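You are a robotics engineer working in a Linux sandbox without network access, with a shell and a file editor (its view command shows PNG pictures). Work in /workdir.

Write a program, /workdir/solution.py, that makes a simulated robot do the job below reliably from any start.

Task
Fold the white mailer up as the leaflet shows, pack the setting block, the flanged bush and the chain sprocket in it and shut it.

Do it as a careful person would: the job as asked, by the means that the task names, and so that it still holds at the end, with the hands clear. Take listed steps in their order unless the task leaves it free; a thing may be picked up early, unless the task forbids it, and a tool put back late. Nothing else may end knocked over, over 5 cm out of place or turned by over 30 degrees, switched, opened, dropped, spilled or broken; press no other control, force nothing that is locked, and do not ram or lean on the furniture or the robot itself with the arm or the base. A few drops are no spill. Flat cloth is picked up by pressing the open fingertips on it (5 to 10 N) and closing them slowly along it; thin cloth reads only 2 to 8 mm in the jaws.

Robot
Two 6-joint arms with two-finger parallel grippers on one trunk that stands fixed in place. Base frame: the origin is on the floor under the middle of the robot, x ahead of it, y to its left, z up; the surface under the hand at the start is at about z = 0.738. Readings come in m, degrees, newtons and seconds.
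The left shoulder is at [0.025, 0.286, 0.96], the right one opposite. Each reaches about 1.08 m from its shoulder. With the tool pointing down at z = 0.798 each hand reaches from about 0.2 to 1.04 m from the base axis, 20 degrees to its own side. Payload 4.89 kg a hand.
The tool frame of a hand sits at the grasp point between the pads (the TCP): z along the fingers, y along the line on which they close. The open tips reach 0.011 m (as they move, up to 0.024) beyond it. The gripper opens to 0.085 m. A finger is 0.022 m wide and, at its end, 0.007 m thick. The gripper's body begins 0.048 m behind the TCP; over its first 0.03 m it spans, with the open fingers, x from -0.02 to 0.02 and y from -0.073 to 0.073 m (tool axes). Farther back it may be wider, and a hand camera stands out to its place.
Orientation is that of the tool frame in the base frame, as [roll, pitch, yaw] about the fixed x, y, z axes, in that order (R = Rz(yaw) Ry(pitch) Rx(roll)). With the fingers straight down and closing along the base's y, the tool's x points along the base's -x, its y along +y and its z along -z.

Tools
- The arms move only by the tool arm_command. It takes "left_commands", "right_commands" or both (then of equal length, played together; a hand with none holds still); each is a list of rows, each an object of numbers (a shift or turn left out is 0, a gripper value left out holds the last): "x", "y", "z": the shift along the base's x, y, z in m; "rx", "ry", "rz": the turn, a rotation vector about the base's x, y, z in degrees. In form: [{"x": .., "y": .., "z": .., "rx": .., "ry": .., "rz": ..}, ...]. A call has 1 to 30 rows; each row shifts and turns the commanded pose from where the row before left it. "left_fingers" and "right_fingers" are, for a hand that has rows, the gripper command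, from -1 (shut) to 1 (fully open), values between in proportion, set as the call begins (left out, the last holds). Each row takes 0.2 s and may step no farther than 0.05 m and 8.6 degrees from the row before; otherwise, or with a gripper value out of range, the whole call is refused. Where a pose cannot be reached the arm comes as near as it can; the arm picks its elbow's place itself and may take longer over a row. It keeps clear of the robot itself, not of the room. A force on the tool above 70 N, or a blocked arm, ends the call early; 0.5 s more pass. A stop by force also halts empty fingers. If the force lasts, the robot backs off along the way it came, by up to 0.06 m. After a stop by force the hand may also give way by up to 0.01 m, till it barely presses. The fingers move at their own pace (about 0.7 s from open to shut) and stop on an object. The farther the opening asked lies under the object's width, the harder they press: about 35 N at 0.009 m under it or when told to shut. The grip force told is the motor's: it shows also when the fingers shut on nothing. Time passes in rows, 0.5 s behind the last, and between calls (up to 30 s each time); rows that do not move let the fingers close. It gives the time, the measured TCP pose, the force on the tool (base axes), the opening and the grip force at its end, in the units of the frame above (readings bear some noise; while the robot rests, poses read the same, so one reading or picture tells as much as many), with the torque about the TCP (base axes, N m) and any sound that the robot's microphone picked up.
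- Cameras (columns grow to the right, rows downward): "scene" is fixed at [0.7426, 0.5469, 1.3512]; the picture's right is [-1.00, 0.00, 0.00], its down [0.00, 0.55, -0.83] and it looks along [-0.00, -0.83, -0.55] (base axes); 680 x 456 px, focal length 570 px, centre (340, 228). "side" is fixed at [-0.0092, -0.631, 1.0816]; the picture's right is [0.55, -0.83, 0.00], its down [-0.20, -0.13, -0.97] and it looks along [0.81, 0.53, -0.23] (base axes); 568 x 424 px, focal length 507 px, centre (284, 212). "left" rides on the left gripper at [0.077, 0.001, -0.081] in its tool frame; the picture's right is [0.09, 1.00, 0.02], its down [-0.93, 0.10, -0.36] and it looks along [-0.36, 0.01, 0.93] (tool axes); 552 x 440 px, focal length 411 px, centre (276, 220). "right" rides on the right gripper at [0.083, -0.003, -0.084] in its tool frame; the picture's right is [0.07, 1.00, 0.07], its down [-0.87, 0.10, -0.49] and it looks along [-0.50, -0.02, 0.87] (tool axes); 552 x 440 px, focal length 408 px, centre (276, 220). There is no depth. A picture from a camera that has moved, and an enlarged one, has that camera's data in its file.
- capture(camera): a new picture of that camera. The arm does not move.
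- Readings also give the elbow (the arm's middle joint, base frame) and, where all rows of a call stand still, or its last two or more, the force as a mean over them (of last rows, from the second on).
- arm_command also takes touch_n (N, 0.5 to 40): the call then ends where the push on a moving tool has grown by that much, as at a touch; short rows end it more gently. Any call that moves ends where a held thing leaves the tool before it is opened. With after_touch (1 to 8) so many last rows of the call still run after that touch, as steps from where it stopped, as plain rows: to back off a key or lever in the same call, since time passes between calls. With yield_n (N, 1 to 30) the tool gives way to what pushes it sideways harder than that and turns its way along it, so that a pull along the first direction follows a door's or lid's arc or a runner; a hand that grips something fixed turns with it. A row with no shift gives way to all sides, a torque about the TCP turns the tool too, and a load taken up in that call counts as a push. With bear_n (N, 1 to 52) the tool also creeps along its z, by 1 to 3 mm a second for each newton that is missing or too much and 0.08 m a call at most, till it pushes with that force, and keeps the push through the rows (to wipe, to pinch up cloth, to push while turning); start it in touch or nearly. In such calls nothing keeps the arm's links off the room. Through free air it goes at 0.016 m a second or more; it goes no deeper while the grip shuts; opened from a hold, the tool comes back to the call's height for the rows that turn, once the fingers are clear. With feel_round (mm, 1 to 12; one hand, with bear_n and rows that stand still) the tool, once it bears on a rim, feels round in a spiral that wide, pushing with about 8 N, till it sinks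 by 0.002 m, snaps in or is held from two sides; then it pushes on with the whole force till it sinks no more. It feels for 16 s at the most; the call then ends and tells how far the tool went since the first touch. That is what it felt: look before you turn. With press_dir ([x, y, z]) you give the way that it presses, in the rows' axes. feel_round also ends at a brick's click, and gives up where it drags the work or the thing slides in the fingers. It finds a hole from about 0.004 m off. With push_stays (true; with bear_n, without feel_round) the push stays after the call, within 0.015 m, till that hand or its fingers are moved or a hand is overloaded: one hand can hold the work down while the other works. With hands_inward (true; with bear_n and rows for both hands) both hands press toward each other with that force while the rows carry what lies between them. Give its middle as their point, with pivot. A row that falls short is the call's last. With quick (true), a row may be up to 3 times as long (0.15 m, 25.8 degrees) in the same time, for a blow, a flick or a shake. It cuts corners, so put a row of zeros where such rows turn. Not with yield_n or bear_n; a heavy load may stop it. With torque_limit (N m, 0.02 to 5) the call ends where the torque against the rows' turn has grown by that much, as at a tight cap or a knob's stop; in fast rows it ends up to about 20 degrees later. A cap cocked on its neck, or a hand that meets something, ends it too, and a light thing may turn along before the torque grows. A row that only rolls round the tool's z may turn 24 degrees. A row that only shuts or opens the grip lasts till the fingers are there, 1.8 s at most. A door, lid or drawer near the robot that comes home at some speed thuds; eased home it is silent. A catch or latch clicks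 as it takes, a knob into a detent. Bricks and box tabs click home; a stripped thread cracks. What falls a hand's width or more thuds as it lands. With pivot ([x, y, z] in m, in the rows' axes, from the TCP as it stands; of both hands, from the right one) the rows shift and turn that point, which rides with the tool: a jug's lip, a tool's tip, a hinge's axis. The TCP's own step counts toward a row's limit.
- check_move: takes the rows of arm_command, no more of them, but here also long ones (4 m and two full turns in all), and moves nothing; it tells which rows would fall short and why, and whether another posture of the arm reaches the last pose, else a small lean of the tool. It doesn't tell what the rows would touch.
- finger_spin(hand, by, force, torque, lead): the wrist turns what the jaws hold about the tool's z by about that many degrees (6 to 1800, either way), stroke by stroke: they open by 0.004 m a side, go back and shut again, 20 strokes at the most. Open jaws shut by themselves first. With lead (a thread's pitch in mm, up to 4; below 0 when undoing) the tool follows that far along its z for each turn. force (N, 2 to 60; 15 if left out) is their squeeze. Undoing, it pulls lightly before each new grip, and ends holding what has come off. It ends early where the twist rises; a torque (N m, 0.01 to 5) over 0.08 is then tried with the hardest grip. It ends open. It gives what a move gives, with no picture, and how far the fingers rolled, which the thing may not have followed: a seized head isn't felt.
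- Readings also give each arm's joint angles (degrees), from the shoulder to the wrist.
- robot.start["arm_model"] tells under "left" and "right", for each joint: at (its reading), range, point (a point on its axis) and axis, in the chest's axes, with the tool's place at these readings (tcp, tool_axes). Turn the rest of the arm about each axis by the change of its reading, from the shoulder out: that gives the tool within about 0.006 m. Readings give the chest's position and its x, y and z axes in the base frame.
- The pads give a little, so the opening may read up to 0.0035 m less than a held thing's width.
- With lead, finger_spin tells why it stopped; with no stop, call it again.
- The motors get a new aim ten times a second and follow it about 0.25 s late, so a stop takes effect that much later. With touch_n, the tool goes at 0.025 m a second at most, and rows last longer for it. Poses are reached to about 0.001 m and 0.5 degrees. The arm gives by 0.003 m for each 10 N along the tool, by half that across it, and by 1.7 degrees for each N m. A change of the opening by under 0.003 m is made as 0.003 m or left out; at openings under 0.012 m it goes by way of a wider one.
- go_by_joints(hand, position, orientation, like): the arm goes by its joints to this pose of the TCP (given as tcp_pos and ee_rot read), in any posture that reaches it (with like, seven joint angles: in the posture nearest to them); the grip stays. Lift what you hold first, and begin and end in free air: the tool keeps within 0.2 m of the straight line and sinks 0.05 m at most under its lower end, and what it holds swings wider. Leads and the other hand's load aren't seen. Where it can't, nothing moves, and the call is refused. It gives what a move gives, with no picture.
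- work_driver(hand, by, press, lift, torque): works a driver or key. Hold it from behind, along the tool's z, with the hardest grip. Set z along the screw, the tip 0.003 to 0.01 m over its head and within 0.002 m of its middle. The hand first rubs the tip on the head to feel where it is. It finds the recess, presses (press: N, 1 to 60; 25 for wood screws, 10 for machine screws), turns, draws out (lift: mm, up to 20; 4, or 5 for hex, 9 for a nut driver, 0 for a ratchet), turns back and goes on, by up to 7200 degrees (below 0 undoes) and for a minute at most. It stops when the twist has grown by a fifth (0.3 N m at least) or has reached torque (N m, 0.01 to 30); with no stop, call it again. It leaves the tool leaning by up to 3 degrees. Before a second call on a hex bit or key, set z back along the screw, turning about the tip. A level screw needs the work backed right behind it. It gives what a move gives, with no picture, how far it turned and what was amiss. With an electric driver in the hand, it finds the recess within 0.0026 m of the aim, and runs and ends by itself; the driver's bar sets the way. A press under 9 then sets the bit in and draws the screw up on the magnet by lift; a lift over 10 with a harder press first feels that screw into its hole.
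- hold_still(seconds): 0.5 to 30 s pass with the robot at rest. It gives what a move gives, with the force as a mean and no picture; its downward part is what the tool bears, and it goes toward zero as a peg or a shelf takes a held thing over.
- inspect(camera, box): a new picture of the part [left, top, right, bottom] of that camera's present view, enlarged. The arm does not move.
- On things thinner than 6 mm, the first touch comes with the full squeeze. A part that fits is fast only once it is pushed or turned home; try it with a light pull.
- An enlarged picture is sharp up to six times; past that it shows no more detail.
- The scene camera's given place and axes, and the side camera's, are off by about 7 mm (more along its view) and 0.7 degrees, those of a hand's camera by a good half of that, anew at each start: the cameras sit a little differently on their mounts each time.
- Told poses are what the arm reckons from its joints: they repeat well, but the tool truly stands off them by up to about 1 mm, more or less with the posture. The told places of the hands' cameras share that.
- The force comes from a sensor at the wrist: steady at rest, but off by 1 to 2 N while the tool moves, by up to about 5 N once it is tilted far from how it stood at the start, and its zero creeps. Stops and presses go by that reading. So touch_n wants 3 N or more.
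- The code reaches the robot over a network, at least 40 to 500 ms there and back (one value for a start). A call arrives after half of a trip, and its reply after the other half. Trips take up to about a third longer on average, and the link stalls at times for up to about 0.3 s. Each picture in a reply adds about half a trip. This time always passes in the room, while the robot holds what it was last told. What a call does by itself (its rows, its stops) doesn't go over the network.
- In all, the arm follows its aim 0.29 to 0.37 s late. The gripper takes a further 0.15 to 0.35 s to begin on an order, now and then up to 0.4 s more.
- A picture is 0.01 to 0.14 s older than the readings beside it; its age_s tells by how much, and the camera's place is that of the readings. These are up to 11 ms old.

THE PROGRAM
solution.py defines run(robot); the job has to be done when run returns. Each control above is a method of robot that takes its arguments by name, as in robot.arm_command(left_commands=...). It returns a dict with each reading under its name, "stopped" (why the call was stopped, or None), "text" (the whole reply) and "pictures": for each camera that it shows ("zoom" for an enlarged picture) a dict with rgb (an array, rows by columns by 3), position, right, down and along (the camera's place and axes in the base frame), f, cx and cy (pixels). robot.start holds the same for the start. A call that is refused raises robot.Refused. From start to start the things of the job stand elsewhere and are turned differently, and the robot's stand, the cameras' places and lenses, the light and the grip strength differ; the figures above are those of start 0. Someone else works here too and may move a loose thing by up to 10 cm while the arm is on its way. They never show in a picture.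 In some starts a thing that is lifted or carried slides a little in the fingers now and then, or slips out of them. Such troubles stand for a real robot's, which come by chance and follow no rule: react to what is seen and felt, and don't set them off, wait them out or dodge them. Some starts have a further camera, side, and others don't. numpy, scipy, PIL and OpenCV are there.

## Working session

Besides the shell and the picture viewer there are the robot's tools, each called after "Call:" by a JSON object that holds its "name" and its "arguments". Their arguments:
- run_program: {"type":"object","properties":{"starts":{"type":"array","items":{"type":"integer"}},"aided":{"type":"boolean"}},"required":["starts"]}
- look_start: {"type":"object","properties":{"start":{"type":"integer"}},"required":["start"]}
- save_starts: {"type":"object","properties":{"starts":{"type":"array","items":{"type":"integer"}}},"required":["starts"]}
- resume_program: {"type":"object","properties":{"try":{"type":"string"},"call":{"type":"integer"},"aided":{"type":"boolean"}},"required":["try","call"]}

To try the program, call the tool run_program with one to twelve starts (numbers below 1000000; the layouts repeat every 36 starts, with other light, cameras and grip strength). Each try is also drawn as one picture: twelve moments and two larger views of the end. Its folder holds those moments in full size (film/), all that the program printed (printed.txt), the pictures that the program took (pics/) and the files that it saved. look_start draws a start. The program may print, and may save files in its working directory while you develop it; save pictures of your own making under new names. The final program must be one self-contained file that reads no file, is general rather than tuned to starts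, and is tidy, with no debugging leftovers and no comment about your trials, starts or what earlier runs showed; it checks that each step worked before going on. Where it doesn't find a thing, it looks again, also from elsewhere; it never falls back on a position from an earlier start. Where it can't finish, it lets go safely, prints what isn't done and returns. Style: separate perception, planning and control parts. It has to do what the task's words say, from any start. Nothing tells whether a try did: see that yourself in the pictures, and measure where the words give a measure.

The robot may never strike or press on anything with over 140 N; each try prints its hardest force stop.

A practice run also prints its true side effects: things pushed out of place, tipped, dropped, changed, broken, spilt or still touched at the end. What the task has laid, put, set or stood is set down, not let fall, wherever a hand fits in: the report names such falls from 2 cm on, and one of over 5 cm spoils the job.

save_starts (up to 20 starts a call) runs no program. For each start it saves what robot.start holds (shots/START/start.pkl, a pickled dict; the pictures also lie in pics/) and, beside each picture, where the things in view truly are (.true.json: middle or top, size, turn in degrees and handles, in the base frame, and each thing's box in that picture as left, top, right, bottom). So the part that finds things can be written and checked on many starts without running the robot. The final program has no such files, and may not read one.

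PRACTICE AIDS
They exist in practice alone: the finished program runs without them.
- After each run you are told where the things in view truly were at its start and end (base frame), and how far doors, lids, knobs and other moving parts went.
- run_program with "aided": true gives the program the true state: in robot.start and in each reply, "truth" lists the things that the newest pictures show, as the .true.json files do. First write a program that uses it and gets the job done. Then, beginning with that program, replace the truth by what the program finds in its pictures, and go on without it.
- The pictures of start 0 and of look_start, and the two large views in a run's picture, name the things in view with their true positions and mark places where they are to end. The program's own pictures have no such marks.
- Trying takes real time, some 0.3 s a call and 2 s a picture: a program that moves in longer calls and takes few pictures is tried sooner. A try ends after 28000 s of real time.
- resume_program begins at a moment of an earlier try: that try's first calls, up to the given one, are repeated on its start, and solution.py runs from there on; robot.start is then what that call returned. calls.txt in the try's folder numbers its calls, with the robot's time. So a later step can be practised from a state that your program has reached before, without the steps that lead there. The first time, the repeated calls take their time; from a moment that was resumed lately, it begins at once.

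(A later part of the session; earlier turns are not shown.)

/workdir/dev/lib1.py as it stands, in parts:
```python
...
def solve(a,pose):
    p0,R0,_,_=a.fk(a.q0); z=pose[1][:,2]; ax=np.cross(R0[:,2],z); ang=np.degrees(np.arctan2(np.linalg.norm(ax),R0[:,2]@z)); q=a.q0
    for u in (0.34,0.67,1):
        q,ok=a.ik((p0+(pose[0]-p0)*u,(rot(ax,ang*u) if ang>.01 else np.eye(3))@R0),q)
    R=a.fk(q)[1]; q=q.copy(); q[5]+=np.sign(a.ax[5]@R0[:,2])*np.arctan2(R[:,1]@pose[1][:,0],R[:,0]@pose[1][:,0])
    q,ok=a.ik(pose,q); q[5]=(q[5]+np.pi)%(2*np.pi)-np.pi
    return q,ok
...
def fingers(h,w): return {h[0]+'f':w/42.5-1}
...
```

View /workdir/w/a.png

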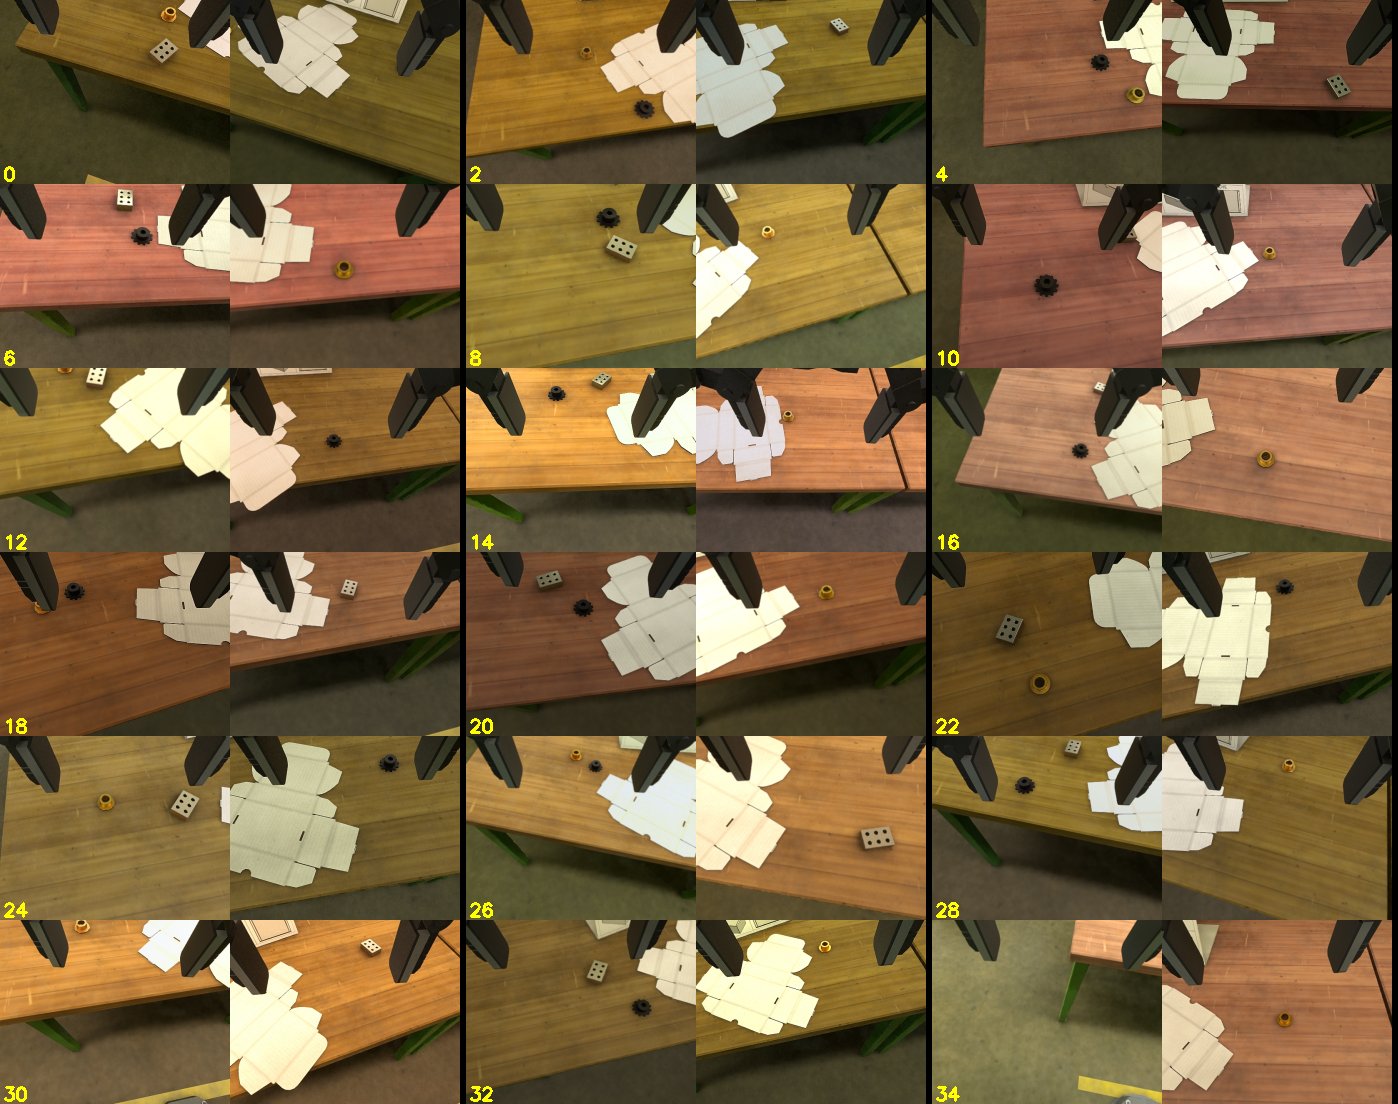

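```bash
mkdir -p /workdir/src && cd /workdir && cat > src/a_geometry.py <<'EOF'
"""Fold the white mailer, pack the three parts in it and shut it.

Lengths are in millimetres and angles in degrees. A pose is a 4x4 matrix. A hand's pose has
the tool's axes and its origin between the tips of the shut fingers.

The mailer's frame lies on the bench under the middle of its base: x to its right, y from the
front wall toward the lid. The bench's frame lies on its front edge: x along it, y inward.
"""
import itertools

import cv2
import numpy as np
from scipy.spatial.transform import Rotation

# ======================================================================================
# Geometry
# ======================================================================================

X, Y, Z = np.eye(3)
TIP = 24.0  # shut fingertips beyond the TCP


class Trouble(Exception):
    """A step did not work."""


class Slipped(Trouble):
    """A held part left the fingers."""


def unit(vectors):
    vectors = np.asarray(vectors, float)
    return vectors / (np.linalg.norm(vectors, axis=-1, keepdims=True) + 1e-12)


def cos_sin(angle):
    return np.cos(np.radians(angle)), np.sin(np.radians(angle))


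def wrap(angle, period=360.0):
    return (angle + period / 2) % period - period / 2


def pose(axes, origin):
    matrix = np.eye(4)
    matrix[:3, :3], matrix[:3, 3] = axes, origin
    return matrix


def shift(x, y, z):
    return pose(np.eye(3), (x, y, z))


def rotation(vector):
    return cv2.Rodrigues(np.radians(np.asarray(vector, float)))[0]


def turn(axis, angle, through=(0, 0, 0)):
    axes = rotation(unit(axis) * angle)
    return pose(axes, np.asarray(through) - axes @ through)


def level(x, y, z, yaw):
    return pose(rotation(Z * yaw), (x, y, z))


def yaw_of(frame):
    return np.degrees(np.arctan2(frame[1, 0], frame[0, 0]))


def apply(frame, points):
    return np.asarray(points, float) @ frame[:3, :3].T + frame[:3, 3]


def inverse(frame):
    return np.linalg.inv(frame)


def rigid(frame):
    return pose(frame[:3, :3] / np.linalg.norm(frame[:3, 0]), frame[:3, 3])


def difference(start, end):
    """The shift and the rotation vector that lead from one pose to another."""
    turned = Rotation.from_matrix(rigid(end)[:3, :3] @ rigid(start)[:3, :3].T)
    return end[:3, 3] - start[:3, 3], turned.as_rotvec(degrees=True)


def between(start, end, share):
    moved, turned = difference(start, end)
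    return pose(rotation(turned * share) @ start[:3, :3], start[:3, 3] + moved * share)


def steps(first, last, step):
    return np.linspace(first, last, int(np.ceil(abs(last - first) / step)) + 1)


def at_height(points, z):
    points = np.asarray(points, float)
    return np.concatenate([points, np.full(points.shape[:-1] + (1,), float(z))], -1)


def tool(point, along, camera_side, contact=(0, 0, 0)):
    """The hand's pose that points `along` and puts its own point `contact` on `point`."""
    z = unit(along)
    x = unit(camera_side - z * (z @ camera_side))
    axes = np.stack([x, np.cross(z, x), z], 1)
    return pose(axes, np.asarray(point, float) - axes @ contact)


def backed(hand_pose, distance):
    return hand_pose @ shift(0, 0, -distance)


def raised(hand_pose, height):
    return shift(0, 0, height) @ hand_pose


def tip_level(opening):
    """The z of the fingertips in the hand's frame: the linkage draws them back as it opens."""
    return np.sqrt(57.0 ** 2 - (opening / 2 - 6) ** 2) - 56.7


EOF
cat > src/d_control.py <<'EOF'
# ======================================================================================
# Control
# ======================================================================================

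class Rig:
    """The link to the robot: turns paths of poses into rows and keeps the latest readings."""

    def __init__(self, robot):
        self.robot = robot
        self.reading = robot.start
        self.sounds = ""
        self.left, self.right = Hand(self, "left", -1), Hand(self, "right", 1)
        self.hands = (self.left, self.right)

    def on(self, side):
        return self.right if side > 0 else self.left

    def call(self, control, **arguments):
        try:
            reply = getattr(self.robot, control)(**arguments)
        except self.robot.Refused as refusal:
            raise Trouble(f"{control} was refused: {refusal}") from refusal
        if "left_tcp_pos" in reply:
            self.reading = reply
        self.sounds += str(reply.get("heard") or "")
        return reply

    def wait(self, seconds):
        self.call("hold_still", seconds=seconds)

    def move(self, paths, openings=None, step=30.0, turn_step=7.0, **options):
        """Lead each hand through its poses, the hands in step with one another."""
        hands = list(paths)
        rows, last = [], [hand.aim for hand in hands]
        for goal in zip(*paths.values()):
            goal = [rigid(p) for p in goal]
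            spans = [np.linalg.norm(difference(a, b), axis=1) for a, b in zip(last, goal)]
            count = max(1, int(np.ceil(np.max(np.array(spans) / (step, turn_step)))))
            rows += [[between(a, b, (k + 1) / count) for a, b in zip(last, goal)]
                     for k in range(count)]
            last = goal
        for hand, opening in (openings or {}).items():
            options[hand.name + "_fingers"] = float(np.clip(opening / 42.5 - 1, -1, 1))
        for first in range(0, len(rows), 30):
            batch = rows[first:first + 30]
            commands = {hand.name + "_commands": [hand.row_to(row[k]) for row in batch]
                        for k, hand in enumerate(hands)}
            reply = self.call("arm_command", **commands, **options)
            if not reply["stopped"] and "out of reach" not in reply["text"]:
                continue
            for hand in hands:
                hand.aim = hand.pose
            why = reply["stopped"] or "a pose is out of reach"
            if "left the tool" in why and any(hand.loaded for hand in hands):
                raise Slipped(why)
            if "left the tool" in why:
                gaps = [np.linalg.norm(difference(hands[0].aim, row[0])) for row in batch]
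                rest = rows[first + int(np.argmin(gaps)):]
                return self.move(dict(zip(hands, zip(*rest))), None, step, turn_step, **options)
            if "touch_n" in options and "force on the tool changed" in why:
                return True
            raise Trouble(why)
        return False


class Hand:
    """One arm with its gripper and camera. `side` is -1 for the left one, 1 for the right."""

    def __init__(self, rig, name, side):
        self.rig, self.name, self.side = rig, name, side
        self.arm = Arm(rig.reading["arm_model"][name], rig.reading["chest position"])
        self.aim = self.pose
        self.camera = Camera(inverse(self.pose) @ told_pose(rig.reading["pictures"][name]))
        self.loaded = False

    def read(self, what):
        return np.array(self.rig.reading[f"{self.name}_{what}"], float)

    @property
    def pose(self):
        axes = Rotation.from_euler("xyz", self.read("ee_rot"), degrees=True).as_matrix()
        return pose(axes, self.read("tcp_pos") * 1000) @ shift(0, 0, TIP)

    @property
    def opening(self):
        return float(self.read("gripper_width")) * 1000

    @property
    def joints(self):
        return self.read("joint angles")[Arm.MOVING]

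    @property
    def other(self):
        return self.rig.on(-self.side)

    def row_to(self, goal):
        moved, turned = difference(self.aim, goal)
        self.aim = goal
        return dict(zip(("x", "y", "z", "rx", "ry", "rz"), map(float, [*moved / 1000, *turned])))

    def move(self, *poses, opening=None, **options):
        return self.rig.move({self: poses}, None if opening is None else {self: opening}, **options)

    def settle(self):
        """In free air, take out what the hand stands off its aim."""
        goal, self.aim = self.aim, self.pose
        self.move(goal)

    def fly(self, goal, opening=None):
        """Go straight through free air, turning the way that the wrist's range allows."""
        goal, self.aim = rigid(goal), self.pose
        start, end = self.joints, self.arm.posture(goal)
        if end is None:
            raise Trouble(f"the {self.name} arm has no posture for a pose")
        shares = np.linspace(0, 1, int(np.abs(end - start).max() / 15) + 2)[1:-1]
        way = [pose(self.arm.forward(start + (end - start) * share)[0][:3, :3],
                    between(self.aim, goal, share)[:3, 3]) for share in shares]
        self.move(*way, goal, goal, opening=opening, step=45.0, turn_step=8.0)

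    def swing(self, goal, flipped):
        """Go by the joints, to the posture with the wrist flipped over or to the usual one."""
        goal = rigid(goal)
        posture = self.arm.posture(goal, flipped)
        if posture is None:
            raise Trouble(f"the {self.name} arm has no posture for a pose")
        angles = Rotation.from_matrix(goal[:3, :3]).as_euler("xyz", degrees=True)
        self.rig.call("go_by_joints", hand=self.name, orientation=angles.tolist(),
                      position=(backed(goal, TIP)[:3, 3] / 1000).tolist(),
                      like=np.insert(posture, 2, 0.0).tolist())
        self.aim = self.pose

    def grip(self, opening):
        self.move(self.aim, opening=opening)
        return self.opening

    def press(self, force, rows=6):
        """Bear down with this force, and keep it while the other hand works."""
        self.move(*[self.aim] * rows, bear_n=force, press_dir=[0, 0, -1], push_stays=True)
        self.aim = self.pose

    def picture(self):
        picture = self.rig.call("capture", camera=self.name)["pictures"][self.name]
        hidden = [apply(self.pose, body) for body in finger_bodies(self.opening)]
        hidden += [apply(self.other.pose, body)
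                   for body in finger_bodies(self.other.opening) + WRIST_BODIES]
        return View(picture, self.camera, hidden)

    def look(self, eye, target):
        self.fly(viewing_pose(self.camera, eye, target))
        return self.picture()


EOF
cat > src/b0.py <<'EOF'
def told_pose(picture):
    axes = np.stack([picture["right"], picture["down"], picture["along"]], 1)
    return pose(Rotation.from_matrix(axes).as_matrix(), np.array(picture["position"]) * 1000)
class Camera:
    def __init__(self, mount): self.mount=mount
def finger_bodies(w): return []
WRIST_BODIES=[]
def viewing_pose(camera, eye, target):
    along = unit(np.subtract(target, eye))
    right = unit(np.cross(Z, along))
    lens = pose(np.stack([right, np.cross(along, right), along], 1), eye) @ turn(X, -7)
    return lens @ inverse(camera.mount)
class Arm:
    """An arm's kinematics, from the model that the robot tells."""

    MOVING = [0, 1, 3, 4, 5, 6]

    def __init__(self, model, chest):
        self.known = np.array(model["at"], float)[self.MOVING]
        self.limits = np.array(model["range"], float)[self.MOVING]
        self.points = (np.array(model["point"])[self.MOVING] + chest) * 1000
        self.axes = unit(np.array(model["axis"])[self.MOVING])
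        self.hand = pose(Rotation.from_matrix(np.array(model["tool_axes"]).T).as_matrix(),
                         (np.array(model["tcp"]) + chest) * 1000) @ shift(0, 0, TIP)

    def forward(self, joints):
        """The hand's pose, and a point and the direction of each joint's axis."""
        frame, points, axes = np.eye(4), [], []
        for point, axis, angle in zip(self.points, self.axes, joints - self.known):
            points.append(apply(frame, point))
            axes.append(frame[:3, :3] @ axis)
            frame = frame @ turn(axis, angle, point)
        return frame @ self.hand, np.array(points), np.array(axes)

    def follow(self, goal, joints):
        """The joint angles near the given ones that reach the pose, and whether they do."""
        for _ in range(30):
            reached, points, axes = self.forward(joints)
            moved, turned = difference(reached, goal)
            error = np.r_[moved, 300 * np.radians(turned)]
            if np.linalg.norm(error) < 0.5:
                return joints, True
            jacobian = np.vstack([np.cross(axes, reached[:3, 3] - points).T, 300 * axes.T])
            change = jacobian.T @ np.linalg.solve(jacobian @ jacobian.T + 10 * np.eye(6), error)
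            joints = joints + np.degrees(change / max(1, np.abs(change).max() / 0.3))
        return joints, False

    def posture(self, goal, flipped=False):
        """Joint angles for the pose with the elbow up, or None if it is out of reach."""
        goal = rigid(goal)
        lean = np.cross(self.hand[:3, 2], goal[:3, 2])
        angle = np.degrees(np.arctan2(np.linalg.norm(lean), self.hand[:3, 2] @ goal[:3, 2]))
        unrolled = pose(rotation(unit(lean) * angle) @ self.hand[:3, :3], goal[:3, 3])
        joints = self.known
        for share in (0.34, 0.67, 1.0):
            joints, _ = self.follow(between(self.hand, unrolled, share), joints)
        roll = yaw_of(inverse(unrolled) @ goal) * np.sign(self.axes[5] @ self.hand[:3, 2])
        joints = joints + np.array([0, 0, 0, 0, 0, roll])
        if flipped:
            joints = joints * (1, 1, 1, 1, -1, 1) + (0, 0, 0, -180, 0, 180)
        joints, reached = self.follow(goal, joints)
        joints[5] = wrap(joints[5])
        return joints if reached and self.slack(joints) > 0 else None

    def slack(self, joints):
        """How far the joint nearest to its end is from it."""
        return min((joints - self.limits[:, 0]).min(), (self.limits[:, 1] - joints).min())
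EOF
cat > src/t_survey.py <<'EOF'
import pickle
SURVEY=[((560,430,1230),(790,450)),((720,200,1230),(720,420)),((560,130,1230),(790,80)),((740,330,1230),(740,40))]
def run(robot):
    rig=Rig(robot); out=[]
    home=lambda h:tool((520,-h.side*420,1080),-Z,-X)
    def snap(h,tag):
        r=rig.call('capture',camera=h.name)
        out.append(dict(tag=tag,hand=h.name,pic=r['pictures'][h.name],poses={k.name:(k.pose,k.opening) for k in rig.hands},truth=r.get('truth'),mount=h.camera.mount))
    for h in rig.hands: h.fly(home(h),0)
    for h in rig.hands:
        for e,t in SURVEY:
            h.fly(viewing_pose(h.camera,(e[0],-h.side*e[1],e[2]),(t[0],-h.side*t[1],740))); snap(h,'survey')
        h.fly(home(h))
    T={t['name']:t for o in out for t in o['truth']}
    for n in ('setting block','flanged bush','chain sprocket'):
        c=np.array(T[n]['centre'])*1000; h=rig.on(-c[1]); d=unit(np.r_[c[:2]-(60,-h.side*300),0])
        h.fly(viewing_pose(h.camera,c-110*d+Z*210,c)); snap(h,n)
        h.fly(home(h))
    pickle.dump(out,open('views.pkl','wb'))
EOF
cat src/a_geometry.py src/b0.py src/d_control.py src/t_survey.py > solution.py; python -c "
import pickle; s=pickle.load(open('shots/0/start.pkl','rb')); print([k for k in s]); print(s['pictures']['left']['right'], s['text'][:1500])"
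```

```text
['stopped', 'text', 'time_s', 'left_tcp_pos', 'left_ee_rot', 'left_force', 'left_wrist_torque', 'left_gripper_width', 'left_grip_force', 'left_joint angles', 'left_elbow', 'right_tcp_pos', 'right_ee_rot', 'right_force', 'right_wrist_torque', 'right_gripper_width', 'right_grip_force', 'right_joint angles', 'right_elbow', 'chest position', 'chest axes', 'pictures', 'arm_model']
[-0.09    0.9957 -0.0254] time_s: 0.0
left_tcp_pos: [0.5374, 0.1566, 1.0268]
left_ee_rot: [180.0, 0.0, 179.9]
left_force: [0.0, 0.0, 0.0]
left_wrist_torque: [0.0, 0.0, 0.0]
left_gripper_width: 0.0851
left_grip_force: 0.2
left_joint angles: [14.7, 7.2, 0.0, 99.5, 106.8, 90.1, 14.5]
left_elbow: [0.11, 0.4, 1.3821]
right_tcp_pos: [0.536, -0.3249, 1.0311]
right_ee_rot: [-180.0, 0.1, -180.0]
right_force: [0.0, 0.0, 0.0]
right_wrist_torque: [0.0, 0.0, 0.0]
right_gripper_width: 0.0851
right_grip_force: 0.0
right_joint angles: [-4.7, -1.3, 0.0, 107.9, 106.6, 90.0, -4.7]
right_elbow: [0.0509, -0.4119, 1.3851]
chest position: [0.0, -0.0, 0.96]
chest axes: [[1.0, 0.0, 0.0], [0.0, 1.0, 0.0], [0.0, 0.0, 1.0]]
```

Call:
{"name": "run_program", "arguments": {"starts": [0], "aided": true}}

```text
start 0: the program ran to its end; ended at 62 s after 29 calls; force stops 0; side effects: none; picture: runs/045_start0/film.png
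truly, at the start (base frame, m): white mailer middle [0.794, -0.172, 0.74], turned -126.0 degrees; setting block middle [0.712, 0.052, 0.748], turned 137.0 degrees; white mailer inside top [0.797, -0.174, 0.741], turned -126.0 degrees; flanged bush middle [0.836, 0.033, 0.748], turned -114.0 degrees; chain sprocket middle [0.762, -0.503, 0.748], turned 171.0 degrees; white mailer right inner wall middle [0.699, -0.304, 0.74], turned to 0.0 degrees (shut 90.0, open 0.0); white mailer right front ear middle [0.674, -0.211, 0.74], turned to -0.0 degrees (shut 90.0, open 0.0); white mailer right wall top middle [0.715, -0.282, 0.74], turned to -0.0 degrees (shut 90.0, open 0.0); white mailer right outer wall middle [0.731, -0.259, 0.74], turned to -0.0 degrees (shut 90.0, open 0.0); white mailer right back ear middle [0.795, -0.298, 0.74], turned to 0.0 degrees (shut 90.0, open 0.0); white mailer front wall middle [0.733, -0.127, 0.74], turned to 0.0 degrees (shut 90.0, open 0.0); white mailer left front ear middle [0.793, -0.045, 0.74], turned to -0.0 degrees (shut 90.0, open 0.0); white mailer right lid wing middle [0.865, -0.333, 0.74], turned to 0.0 degrees (shut 90.0, open 0.0); white mailer back wall middle [0.856, -0.216, 0.74], turned to -0.0 degrees (shut 90.0, open 0.0)
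truly, at the end (base frame, m): white mailer middle [0.794, -0.172, 0.74], turned -126.0 degrees; setting block middle [0.712, 0.052, 0.748], turned 137.0 degrees; white mailer inside top [0.797, -0.174, 0.741], turned -126.0 degrees; flanged bush middle [0.836, 0.033, 0.748], turned -114.0 degrees; chain sprocket middle [0.762, -0.503, 0.748], turned 171.0 degrees; white mailer right inner wall middle [0.699, -0.304, 0.74], turned to 0.0 degrees (shut 90.0, open 0.0); white mailer right wall top middle [0.715, -0.282, 0.74], turned to -0.0 degrees (shut 90.0, open 0.0); white mailer right front ear middle [0.674, -0.211, 0.74], turned to -0.0 degrees (shut 90.0, open 0.0)
truly, parts that move: white mailer right inner wall turns from 90 (shut) to 0 (open) degrees: 0 at the start, 0 to 0 on the way, 0 at the end; white mailer right front ear turns from 90 (shut) to 0 (open) degrees: -0 at the start, -0 to -0 on the way, -0 at the end; white mailer right wall top turns from 90 (shut) to 0 (open) degrees: -0 at the start, -0 to -0 on the way, -0 at the end; white mailer right outer wall turns from 90 (shut) to 0 (open) degrees: -0 at the start, -0 to -0 on the way, -0 at the end; white mailer right back ear turns from 90 (shut) to 0 (open) degrees: 0 at the start, 0 to 0 on the way, 0 at the end; white mailer front wall turns from 90 (shut) to 0 (open) degrees: 0 at the start, 0 to 0 on the way, 0 at the end; white mailer left front ear turns from 90 (shut) to 0 (open) degrees: -0 at the start, -0 to -0 on the way, -0 at the end; white mailer right lid wing turns from 90 (shut) to 0 (open) degrees: 0 at the start, 0 to 0 on the way, 0 at the end
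```

```bash
cd /workdir && cat > w/vs.py <<'EOF'
import sys,glob,pickle,cv2,numpy as np
d=glob.glob('runs/%s*'%sys.argv[1])[-1]
V=pickle.load(open(d+'/views.pkl','rb'))
ims=[cv2.resize(v['pic']['rgb'][:,:,::-1],(414,330),interpolation=cv2.INTER_AREA) for v in V]
while len(ims)%4: ims.append(ims[0]*0)
cv2.imwrite('w/a.png',np.vstack([np.hstack(ims[i:i+4]) for i in range(0,len(ims),4)]))
EOF
python w/vs.py 045
```

```text
(no output)
```

View /workdir/w/a.png

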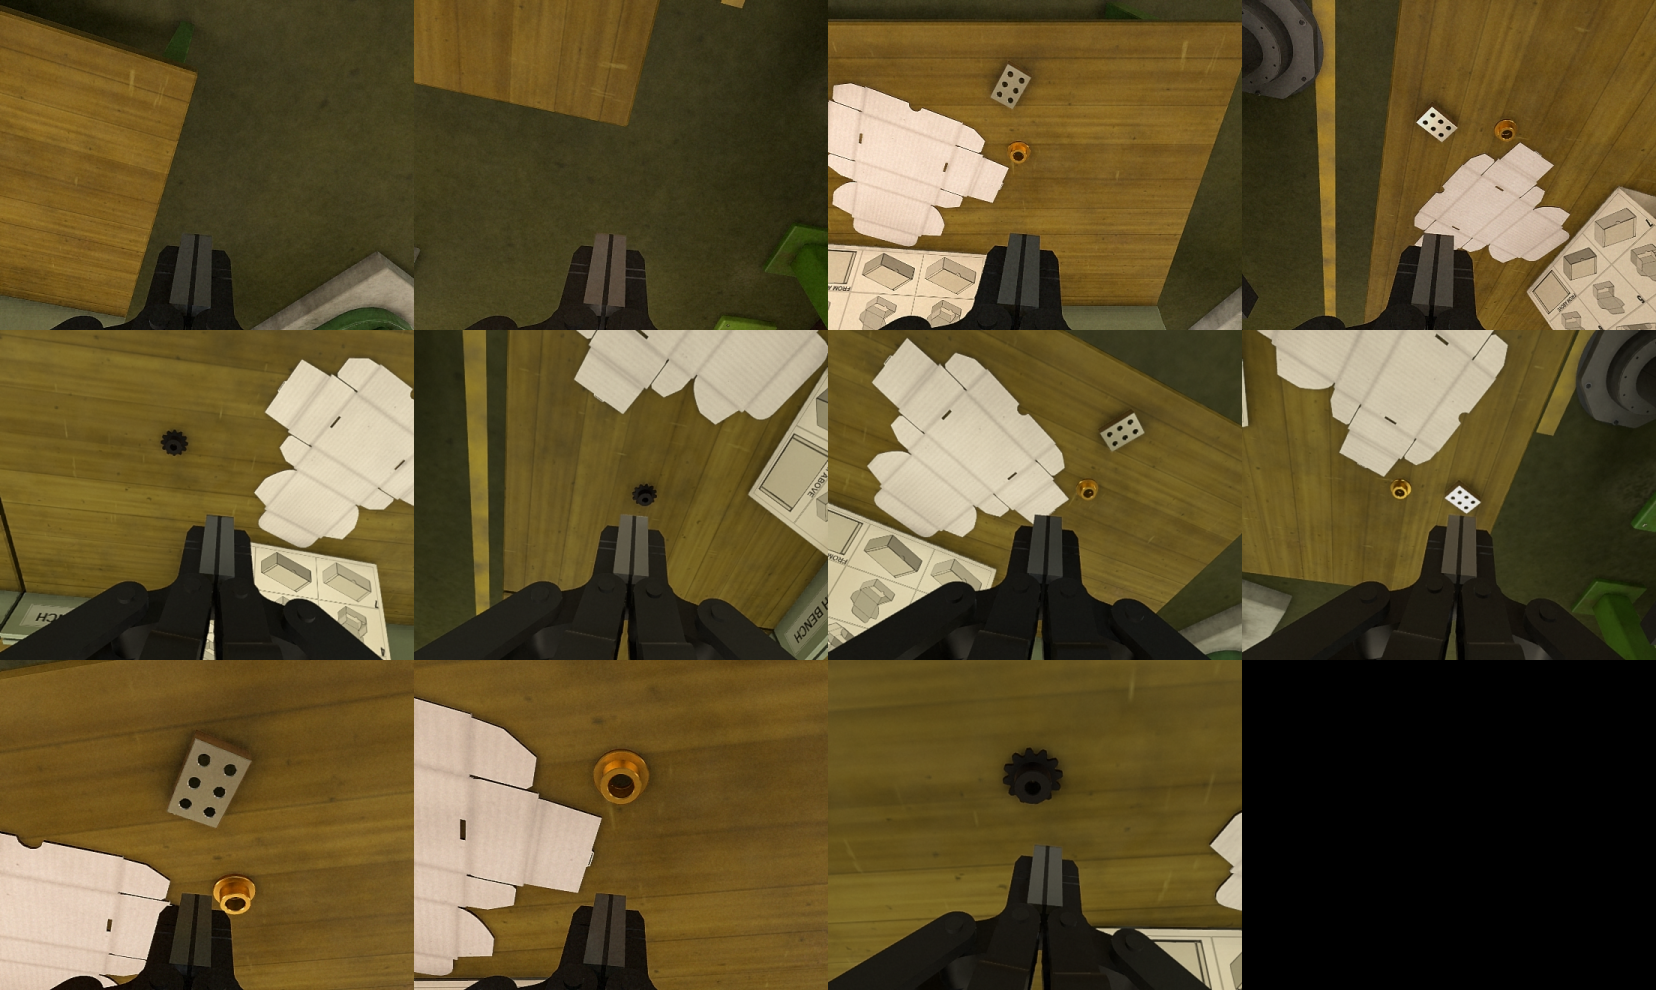

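Call:
{"name": "run_program", "arguments": {"starts": [4,9,14,16,22,30,34], "aided": true}}

```text
start 4: the program ran to its end; ended at 62 s after 29 calls; force stops 0; side effects: none; picture: runs/046_start4/film.png
truly, at the start (base frame, m): white mailer middle [0.869, 0.131, 0.732], turned 93.0 degrees; setting block middle [0.689, -0.247, 0.739], turned 27.0 degrees; white mailer inside top [0.865, 0.131, 0.733], turned 93.0 degrees; flanged bush middle [0.681, 0.271, 0.74], turned 168.0 degrees; chain sprocket middle [0.773, 0.338, 0.74], turned -91.0 degrees; white mailer left lid wing middle [0.721, 0.035, 0.732], turned to 0.0 degrees (shut 90.0, open 0.0); white mailer tuck flap middle [0.648, 0.121, 0.732], turned to -0.0 degrees (shut 90.0, open 0.0); white mailer right lid wing middle [0.713, 0.214, 0.732], turned to 0.0 degrees (shut 90.0, open 0.0); white mailer lid middle [0.718, 0.124, 0.732], turned to -0.0 degrees (shut 90.0, open 0.0); white mailer left back ear middle [0.798, 0.026, 0.732], turned to 0.0 degrees (shut 90.0, open 0.0); white mailer right inner wall middle [0.861, 0.294, 0.732], turned to 0.0 degrees (shut 90.0, open 0.0); white mailer right back ear middle [0.789, 0.23, 0.732], turned to 0.0 degrees (shut 90.0, open 0.0); white mailer right wall top middle [0.863, 0.267, 0.732], turned to -0.0 degrees (shut 90.0, open 0.0); white mailer right outer wall middle [0.864, 0.239, 0.732], turned to -0.0 degrees (shut 90.0, open 0.0); white mailer back wall middle [0.792, 0.127, 0.732], turned to -0.0 degrees (shut 90.0, open 0.0)
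truly, at the end (base frame, m): white mailer middle [0.869, 0.131, 0.732], turned 93.0 degrees; setting block middle [0.689, -0.247, 0.739], turned 27.0 degrees; white mailer inside top [0.865, 0.131, 0.733], turned 93.0 degrees; flanged bush middle [0.681, 0.271, 0.74], turned 168.0 degrees; chain sprocket middle [0.773, 0.338, 0.74], turned -91.0 degrees
truly, parts that move: white mailer left lid wing turns from 90 (shut) to 0 (open) degrees: 0 at the start, 0 to 0 on the way, 0 at the end; white mailer tuck flap turns from 90 (shut) to 0 (open) degrees: -0 at the start, -0 to -0 on the way, -0 at the end; white mailer right lid wing turns from 90 (shut) to 0 (open) degrees: 0 at the start, 0 to 0 on the way, 0 at the end; white mailer lid turns from 90 (shut) to 0 (open) degrees: -0 at the start, -0 to -0 on the way, -0 at the end; white mailer left back ear turns from 90 (shut) to 0 (open) degrees: 0 at the start, 0 to 0 on the way, 0 at the end; white mailer right inner wall turns from 90 (shut) to 0 (open) degrees: 0 at the start, 0 to 0 on the way, 0 at the end; white mailer right back ear turns from 90 (shut) to 0 (open) degrees: 0 at the start, 0 to 0 on the way, 0 at the end; white mailer right wall top turns from 90 (shut) to 0 (open) degrees: -0 at the start, -0 to -0 on the way, -0 at the end

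start 9: the program ran to its end; ended at 66 s after 29 calls; force stops 0; side effects: none; picture: runs/046_start9/film.png
truly, at the start (base frame, m): white mailer middle [0.743, -0.326, 0.737], turned -2.0 degrees; setting block middle [0.744, -0.534, 0.745], turned -36.0 degrees; white mailer inside top [0.744, -0.322, 0.738], turned -2.0 degrees; flanged bush middle [0.838, 0.142, 0.745], turned -112.0 degrees; chain sprocket middle [0.815, -0.005, 0.745], turned -78.0 degrees; white mailer left front ear middle [0.638, -0.396, 0.737], turned to -0.0 degrees (shut 90.0, open 0.0); white mailer left inner wall middle [0.581, -0.319, 0.737], turned to -0.0 degrees (shut 90.0, open 0.0); white mailer left wall top middle [0.608, -0.32, 0.737], turned to -0.0 degrees (shut 90.0, open 0.0); white mailer left lid wing middle [0.66, -0.171, 0.737], turned to 0.0 degrees (shut 90.0, open 0.0); white mailer left outer wall middle [0.635, -0.321, 0.737], turned to -0.0 degrees (shut 90.0, open 0.0); white mailer tuck flap middle [0.753, -0.105, 0.737], turned to -0.0 degrees (shut 90.0, open 0.0); white mailer front wall middle [0.74, -0.401, 0.737], turned to 0.0 degrees (shut 90.0, open 0.0); white mailer left back ear middle [0.645, -0.247, 0.737], turned to 0.0 degrees (shut 90.0, open 0.0); white mailer lid middle [0.75, -0.175, 0.737], turned to -0.0 degrees (shut 90.0, open 0.0); white mailer back wall middle [0.747, -0.25, 0.737], turned to -0.0 degrees (shut 90.0, open 0.0); white mailer right front ear middle [0.842, -0.405, 0.737], turned to -0.0 degrees (shut 90.0, open 0.0)
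truly, at the end (base frame, m): white mailer middle [0.743, -0.326, 0.737], turned -2.0 degrees; setting block middle [0.744, -0.534, 0.745], turned -36.0 degrees; white mailer inside top [0.744, -0.322, 0.738], turned -2.0 degrees; flanged bush middle [0.838, 0.142, 0.745], turned -112.0 degrees; chain sprocket middle [0.815, -0.005, 0.745], turned -78.0 degrees; white mailer left inner wall middle [0.581, -0.319, 0.737], turned to -0.0 degrees (shut 90.0, open 0.0); white mailer left front ear middle [0.638, -0.396, 0.737], turned to -0.0 degrees (shut 90.0, open 0.0); white mailer left wall top middle [0.608, -0.32, 0.737], turned to -0.0 degrees (shut 90.0, open 0.0); white mailer left outer wall middle [0.635, -0.321, 0.737], turned to -0.0 degrees (shut 90.0, open 0.0); white mailer left back ear middle [0.645, -0.247, 0.737], turned to 0.0 degrees (shut 90.0, open 0.0); white mailer front wall middle [0.74, -0.401, 0.737], turned to 0.0 degrees (shut 90.0, open 0.0)
truly, parts that move: white mailer left front ear turns from 90 (shut) to 0 (open) degrees: -0 at the start, -0 to -0 on the way, -0 at the end; white mailer left inner wall turns from 90 (shut) to 0 (open) degrees: -0 at the start, -0 to -0 on the way, -0 at the end; white mailer left wall top turns from 90 (shut) to 0 (open) degrees: -0 at the start, -0 to -0 on the way, -0 at the end; white mailer left lid wing turns from 90 (shut) to 0 (open) degrees: 0 at the start, 0 to 0 on the way, 0 at the end; white mailer left outer wall turns from 90 (shut) to 0 (open) degrees: -0 at the start, -0 to -0 on the way, -0 at the end; white mailer tuck flap turns from 90 (shut) to 0 (open) degrees: -0 at the start, -0 to -0 on the way, -0 at the end; white mailer front wall turns from 90 (shut) to 0 (open)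 degrees: 0 at the start, 0 to 0 on the way, 0 at the end; white mailer left back ear turns from 90 (shut) to 0 (open) degrees: 0 at the start, 0 to 0 on the way, 0 at the end

start 14: the program ran to its end; ended at 65 s after 29 calls; force stops 0; side effects: none; picture: runs/046_start14/film.png
truly, at the start (base frame, m): white mailer middle [0.803, -0.184, 0.742], turned 14.0 degrees; setting block middle [0.92, 0.071, 0.751], turned -37.0 degrees; white mailer inside top [0.802, -0.18, 0.744], turned 14.0 degrees; flanged bush middle [0.847, -0.301, 0.751], turned -150.0 degrees; chain sprocket middle [0.862, 0.209, 0.751], turned -18.0 degrees; white mailer tuck flap middle [0.75, 0.031, 0.742], turned to -0.0 degrees (shut 90.0, open 0.0); white mailer left lid wing middle [0.68, -0.058, 0.742], turned to 0.0 degrees (shut 90.0, open 0.0); white mailer left inner wall middle [0.645, -0.223, 0.742], turned to 0.0 degrees (shut 90.0, open 0.0); white mailer left front ear middle [0.722, -0.281, 0.742], turned to -0.0 degrees (shut 90.0, open 0.0); white mailer left wall top middle [0.671, -0.217, 0.742], turned to -0.0 degrees (shut 90.0, open 0.0); white mailer lid middle [0.767, -0.038, 0.742], turned to -0.0 degrees (shut 90.0, open 0.0); white mailer left outer wall middle [0.699, -0.21, 0.742], turned to -0.0 degrees (shut 90.0, open 0.0); white mailer left back ear middle [0.686, -0.136, 0.742], turned to 0.0 degrees (shut 90.0, open 0.0); white mailer right lid wing middle [0.854, -0.015, 0.742], turned to 0.0 degrees (shut 90.0, open 0.0); white mailer back wall middle [0.785, -0.11, 0.742], turned to -0.0 degrees (shut 90.0, open 0.0); white mailer front wall middle [0.822, -0.257, 0.742], turned to 0.0 degrees (shut 90.0, open 0.0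)
truly, at the end (base frame, m): white mailer middle [0.803, -0.184, 0.742], turned 14.0 degrees; setting block middle [0.92, 0.071, 0.751], turned -37.0 degrees; white mailer inside top [0.802, -0.18, 0.744], turned 14.0 degrees; flanged bush middle [0.847, -0.301, 0.751], turned -150.0 degrees; chain sprocket middle [0.862, 0.209, 0.751], turned -18.0 degrees; white mailer left inner wall middle [0.645, -0.223, 0.742], turned to 0.0 degrees (shut 90.0, open 0.0); white mailer left front ear middle [0.722, -0.281, 0.742], turned to -0.0 degrees (shut 90.0, open 0.0); white mailer left wall top middle [0.671, -0.217, 0.742], turned to -0.0 degrees (shut 90.0, open 0.0)
truly, parts that move: white mailer tuck flap turns from 90 (shut) to 0 (open) degrees: -0 at the start, -0 to -0 on the way, -0 at the end; white mailer left lid wing turns from 90 (shut) to 0 (open) degrees: 0 at the start, 0 to 0 on the way, 0 at the end; white mailer left inner wall turns from 90 (shut) to 0 (open) degrees: 0 at the start, 0 to 0 on the way, 0 at the end; white mailer left front ear turns from 90 (shut) to 0 (open) degrees: -0 at the start, -0 to -0 on the way, -0 at the end; white mailer left wall top turns from 90 (shut) to 0 (open) degrees: -0 at the start, -0 to -0 on the way, -0 at the end; white mailer lid turns from 90 (shut) to 0 (open) degrees: -0 at the start, -0 to -0 on the way, -0 at the end; white mailer left outer wall turns from 90 (shut) to 0 (open) degrees: -0 at the start, -0 to -0 on the way, -0 at the end; white mailer left back ear turns from 90 (shut) to 0 (open) degrees: 0 at the start, 0 to 0 on the way, 0 at the end

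start 16: the program crashed; ended at 40 s after 20 calls; force stops 0; side effects: none; picture: runs/046_start16/film.png
truly, at the start (base frame, m): white mailer middle [0.748, 0.048, 0.748], turned -71.0 degrees; setting block middle [1.016, 0.165, 0.755], turned 60.0 degrees; white mailer inside top [0.752, 0.049, 0.749], turned -71.0 degrees; flanged bush middle [0.695, -0.262, 0.756], turned -23.0 degrees; chain sprocket middle [0.78, 0.263, 0.756], turned -174.0 degrees; white mailer left inner wall middle [0.697, 0.202, 0.748], turned to 0.0 degrees (shut 90.0, open 0.0); white mailer right front ear middle [0.71, -0.073, 0.748], turned to -0.0 degrees (shut 90.0, open 0.0); white mailer left wall top middle [0.705, 0.176, 0.748], turned to -0.0 degrees (shut 90.0, open 0.0); white mailer right inner wall middle [0.8, -0.107, 0.748], turned to 0.0 degrees (shut 90.0, open 0.0); white mailer right wall top middle [0.792, -0.081, 0.748], turned to -0.0 degrees (shut 90.0, open 0.0); white mailer left outer wall middle [0.714, 0.15, 0.748], turned to -0.0 degrees (shut 90.0, open 0.0); white mailer right outer wall middle [0.783, -0.055, 0.748], turned to -0.0 degrees (shut 90.0, open 0.0); white mailer left front ear middle [0.645, 0.121, 0.748], turned to -0.0 degrees (shut 90.0, open 0.0); white mailer left back ear middle [0.787, 0.168, 0.748], turned to 0.0 degrees (shut 90.0, open 0.0); white mailer front wall middle [0.677, 0.023, 0.748], turned to 0.0 degrees (shut 90.0, open 0.0); white mailer left lid wing middle [0.864, 0.181, 0.748], turned to 0.0 degrees (shut 90.0, open 0.0)
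truly, at the end (base frame, m): white mailer middle [0.748, 0.048, 0.748], turned -71.0 degrees; setting block middle [1.016, 0.165, 0.755], turned 60.0 degrees; white mailer inside top [0.752, 0.049, 0.749], turned -71.0 degrees; flanged bush middle [0.695, -0.262, 0.756], turned -23.0 degrees; chain sprocket middle [0.78, 0.263, 0.756], turned -174.0 degrees
truly, parts that move: white mailer left inner wall turns from 90 (shut) to 0 (open) degrees: 0 at the start, 0 to 0 on the way, 0 at the end; white mailer right front ear turns from 90 (shut) to 0 (open) degrees: -0 at the start, -0 to -0 on the way, -0 at the end; white mailer left wall top turns from 90 (shut) to 0 (open) degrees: -0 at the start, -0 to -0 on the way, -0 at the end; white mailer right inner wall turns from 90 (shut) to 0 (open) degrees: 0 at the start, 0 to 0 on the way, 0 at the end; white mailer right wall top turns from 90 (shut) to 0 (open) degrees: -0 at the start, -0 to -0 on the way, -0 at the end; white mailer left outer wall turns from 90 (shut) to 0 (open) degrees: -0 at the start, -0 to -0 on the way, -0 at the end; white mailer right outer wall turns from 90 (shut) to 0 (open) degrees: -0 at the start, -0 to -0 on the way, -0 at the end; white mailer left front ear turns from 90 (shut) to 0 (open) degrees: -0 at the start, -0 to -0 on the way, -0 at the end
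Traceback (most recent call last):
  File "solution.py", line 359, in run
    h.fly(viewing_pose(h.camera,c-110*d+Z*210,c)); snap(h,n)
    ~~~~~^^^^^^^^^^^^^^^^^^^^^^^^^^^^^^^^^^^^^^^^
  File "solution.py", line 304, in fly
    raise Trouble(f"the {self.name} arm has no posture for a pose")
<run_path>.Trouble: the left arm has no posture for a pose

start 22: the program ran to its end; ended at 60 s after 29 calls; force stops 0; side effects: none; picture: runs/046_start22/film.png
truly, at the start (base frame, m): white mailer middle [0.782, 0.046, 0.75], turned -4.0 degrees; setting block middle [0.743, 0.463, 0.757], turned -24.0 degrees; white mailer inside top [0.782, 0.05, 0.751], turned -4.0 degrees; flanged bush middle [0.633, 0.413, 0.759], turned -75.0 degrees; chain sprocket middle [0.914, -0.101, 0.758], turned -53.0 degrees; white mailer tuck flap middle [0.798, 0.266, 0.75], turned to -0.0 degrees (shut 90.0, open 0.0); white mailer left lid wing middle [0.704, 0.203, 0.75], turned to 0.0 degrees (shut 90.0, open 0.0); white mailer left front ear middle [0.675, -0.021, 0.75], turned to -0.0 degrees (shut 90.0, open 0.0); white mailer lid middle [0.793, 0.196, 0.75], turned to -0.0 degrees (shut 90.0, open 0.0); white mailer left inner wall middle [0.62, 0.058, 0.75], turned to -0.0 degrees (shut 90.0, open 0.0); white mailer left wall top middle [0.647, 0.056, 0.75], turned to -0.0 degrees (shut 90.0, open 0.0); white mailer left outer wall middle [0.674, 0.054, 0.75], turned to -0.0 degrees (shut 90.0, open 0.0); white mailer front wall middle [0.777, -0.03, 0.75], turned to 0.0 degrees (shut 90.0, open 0.0); white mailer left back ear middle [0.686, 0.128, 0.75], turned to 0.0 degrees (shut 90.0, open 0.0); white mailer right lid wing middle [0.882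, 0.19, 0.75], turned to 0.0 degrees (shut 90.0, open 0.0); white mailer back wall middle [0.788, 0.122, 0.75], turned to -0.0 degrees (shut 90.0, open 0.0)
truly, at the end (base frame, m): white mailer middle [0.782, 0.046, 0.75], turned -4.0 degrees; setting block middle [0.743, 0.463, 0.757], turned -24.0 degrees; white mailer inside top [0.782, 0.05, 0.751], turned -4.0 degrees; flanged bush middle [0.633, 0.413, 0.759], turned -75.0 degrees; chain sprocket middle [0.914, -0.101, 0.758], turned -53.0 degrees
truly, parts that move: white mailer tuck flap turns from 90 (shut) to 0 (open) degrees: -0 at the start, -0 to -0 on the way, -0 at the end; white mailer left lid wing turns from 90 (shut) to 0 (open) degrees: 0 at the start, 0 to 0 on the way, 0 at the end; white mailer left front ear turns from 90 (shut) to 0 (open) degrees: -0 at the start, -0 to -0 on the way, -0 at the end; white mailer lid turns from 90 (shut) to 0 (open) degrees: -0 at the start, -0 to -0 on the way, -0 at the end; white mailer left inner wall turns from 90 (shut) to 0 (open) degrees: -0 at the start, -0 to -0 on the way, -0 at the end; white mailer left wall top turns from 90 (shut) to 0 (open) degrees: -0 at the start, -0 to -0 on the way, -0 at the end; white mailer left outer wall turns from 90 (shut) to 0 (open) degrees: -0 at the start, -0 to -0 on the way, -0 at the end; white mailer front wall turns from 90 (shut) to 0 (open) degrees: 0 at the start, 0 to 0 on the way, 0 at the end

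start 30: the program ran to its end; ended at 65 s after 29 calls; force stops 0; side effects: none; picture: runs/046_start30/film.png
truly, at the start (base frame, m): white mailer middle [0.727, 0.284, 0.747], turned 139.0 degrees; setting block middle [0.922, -0.091, 0.755], turned -150.0 degrees; white mailer inside top [0.725, 0.281, 0.748], turned 139.0 degrees; flanged bush middle [0.688, 0.599, 0.754], turned 91.0 degrees; chain sprocket middle [0.78, 0.602, 0.755], turned -94.0 degrees; white mailer tuck flap middle [0.583, 0.117, 0.747], turned to -0.0 degrees (shut 90.0, open 0.0); white mailer lid middle [0.629, 0.17, 0.747], turned to -0.0 degrees (shut 90.0, open 0.0); white mailer right inner wall middle [0.604, 0.39, 0.747], turned to 0.0 degrees (shut 90.0, open 0.0); white mailer left lid wing middle [0.696, 0.111, 0.747], turned to 0.0 degrees (shut 90.0, open 0.0); white mailer right wall top middle [0.625, 0.373, 0.747], turned to -0.0 degrees (shut 90.0, open 0.0); white mailer right lid wing middle [0.561, 0.228, 0.747], turned to 0.0 degrees (shut 90.0, open 0.0); white mailer right back ear middle [0.601, 0.294, 0.747], turned to 0.0 degrees (shut 90.0, open 0.0); white mailer back wall middle [0.678, 0.226, 0.747], turned to -0.0 degrees (shut 90.0, open 0.0); white mailer right outer wall middle [0.646, 0.354, 0.747], turned to -0.0 degrees (shut 90.0, open 0.0); white mailer left back ear middle [0.756, 0.161, 0.747], turned to 0.0 degrees (shut 90.0, open 0.0); white mailer right front ear middle [0.699, 0.407, 0.747], turned to -0.0 degrees (shut 90.0, open 0.0)
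truly, at the end (base frame, m): white mailer middle [0.727, 0.284, 0.747], turned 139.0 degrees; setting block middle [0.922, -0.091, 0.755], turned -150.0 degrees; white mailer inside top [0.725, 0.281, 0.748], turned 139.0 degrees; flanged bush middle [0.688, 0.599, 0.754], turned 91.0 degrees; chain sprocket middle [0.78, 0.602, 0.755], turned -94.0 degrees; white mailer right inner wall middle [0.604, 0.39, 0.747], turned to 0.0 degrees (shut 90.0, open 0.0); white mailer right wall top middle [0.625, 0.373, 0.747], turned to -0.0 degrees (shut 90.0, open 0.0); white mailer right outer wall middle [0.646, 0.354, 0.747], turned to -0.0 degrees (shut 90.0, open 0.0); white mailer right back ear middle [0.601, 0.294, 0.747], turned to 0.0 degrees (shut 90.0, open 0.0); white mailer right front ear middle [0.699, 0.407, 0.747], turned to -0.0 degrees (shut 90.0, open 0.0); white mailer right lid wing middle [0.561, 0.228, 0.747], turned to 0.0 degrees (shut 90.0, open 0.0); white mailer back wall middle [0.678, 0.226, 0.747], turned to -0.0 degrees (shut 90.0, open 0.0); white mailer lid middle [0.629, 0.17, 0.747], turned to -0.0 degrees (shut 90.0, open 0.0); white mailer front wall middle [0.777, 0.341, 0.747], turned to 0.0 degrees (shut 90.0, open 0.0)
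truly, parts that move: white mailer tuck flap turns from 90 (shut) to 0 (open) degrees: -0 at the start, -0 to -0 on the way, -0 at the end; white mailer lid turns from 90 (shut) to 0 (open) degrees: -0 at the start, -0 to -0 on the way, -0 at the end; white mailer right inner wall turns from 90 (shut) to 0 (open) degrees: 0 at the start, 0 to 0 on the way, 0 at the end; white mailer left lid wing turns from 90 (shut) to 0 (open) degrees: 0 at the start, 0 to 0 on the way, 0 at the end; white mailer right wall top turns from 90 (shut) to 0 (open) degrees: -0 at the start, -0 to -0 on the way, -0 at the end; white mailer right lid wing turns from 90 (shut) to 0 (open) degrees: 0 at the start, 0 to 0 on the way, 0 at the end; white mailer right back ear turns from 90 (shut) to 0 (open) degrees: 0 at the start, 0 to 0 on the way, 0 at the end; white mailer back wall turns from 90 (shut) to 0 (open) degrees: -0 at the start, -0 to -0 on the way, -0 at the end

start 34: the program ran to its end; ended at 58 s after 29 calls; force stops 0; side effects: none; picture: runs/046_start34/film.png
truly, at the start (base frame, m): white mailer middle [0.782, -0.126, 0.74], turned 51.0 degrees; setting block middle [0.888, 0.163, 0.748], turned -70.0 degrees; white mailer inside top [0.779, -0.123, 0.741], turned 51.0 degrees; flanged bush middle [0.776, -0.431, 0.749], turned -149.0 degrees; chain sprocket middle [0.898, 0.242, 0.748], turned 108.0 degrees; white mailer left inner wall middle [0.68, -0.253, 0.74], turned to 0.0 degrees (shut 90.0, open 0.0); white mailer left wall top middle [0.697, -0.232, 0.74], turned to -0.0 degrees (shut 90.0, open 0.0); white mailer left front ear middle [0.777, -0.252, 0.74], turned to -0.0 degrees (shut 90.0, open 0.0); white mailer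 left outer wall middle [0.715, -0.21, 0.74], turned to -0.0 degrees (shut 90.0, open 0.0); white mailer left back ear middle [0.66, -0.159, 0.74], turned to 0.0 degrees (shut 90.0, open 0.0); white mailer front wall middle [0.841, -0.173, 0.74], turned to 0.0 degrees (shut 90.0, open 0.0); white mailer left lid wing middle [0.608, -0.101, 0.74], turned to 0.0 degrees (shut 90.0, open 0.0)
truly, at the end (base frame, m): white mailer middle [0.782, -0.126, 0.74], turned 51.0 degrees; setting block middle [0.888, 0.163, 0.748], turned -70.0 degrees; white mailer inside top [0.779, -0.123, 0.741], turned 51.0 degrees; flanged bush middle [0.776, -0.431, 0.749], turned -149.0 degrees; chain sprocket middle [0.898, 0.242, 0.748], turned 108.0 degrees; white mailer left inner wall middle [0.68, -0.253, 0.74], turned to 0.0 degrees (shut 90.0, open 0.0); white mailer left wall top middle [0.697, -0.232, 0.74], turned to -0.0 degrees (shut 90.0, open 0.0)
truly, parts that move: white mailer left inner wall turns from 90 (shut) to 0 (open) degrees: 0 at the start, 0 to 0 on the way, 0 at the end; white mailer left wall top turns from 90 (shut) to 0 (open) degrees: -0 at the start, -0 to -0 on the way, -0 at the end; white mailer left front ear turns from 90 (shut) to 0 (open) degrees: -0 at the start, -0 to -0 on the way, -0 at the end; white mailer left outer wall turns from 90 (shut) to 0 (open) degrees: -0 at the start, -0 to -0 on the way, -0 at the end; white mailer left back ear turns from 90 (shut) to 0 (open) degrees: 0 at the start, 0 to 0 on the way, 0 at the end; white mailer front wall turns from 90 (shut) to 0 (open) degrees: 0 at the start, 0 to 0 on the way, 0 at the end; white mailer left lid wing turns from 90 (shut) to 0 (open) degrees: 0 at the start, 0 to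 0 on the way, 0 at the end; white mailer right lid wing turns from 90 (shut) to 0 (open) degrees: 0 at the start, 0 to 0 on the way, 0 at the end
```

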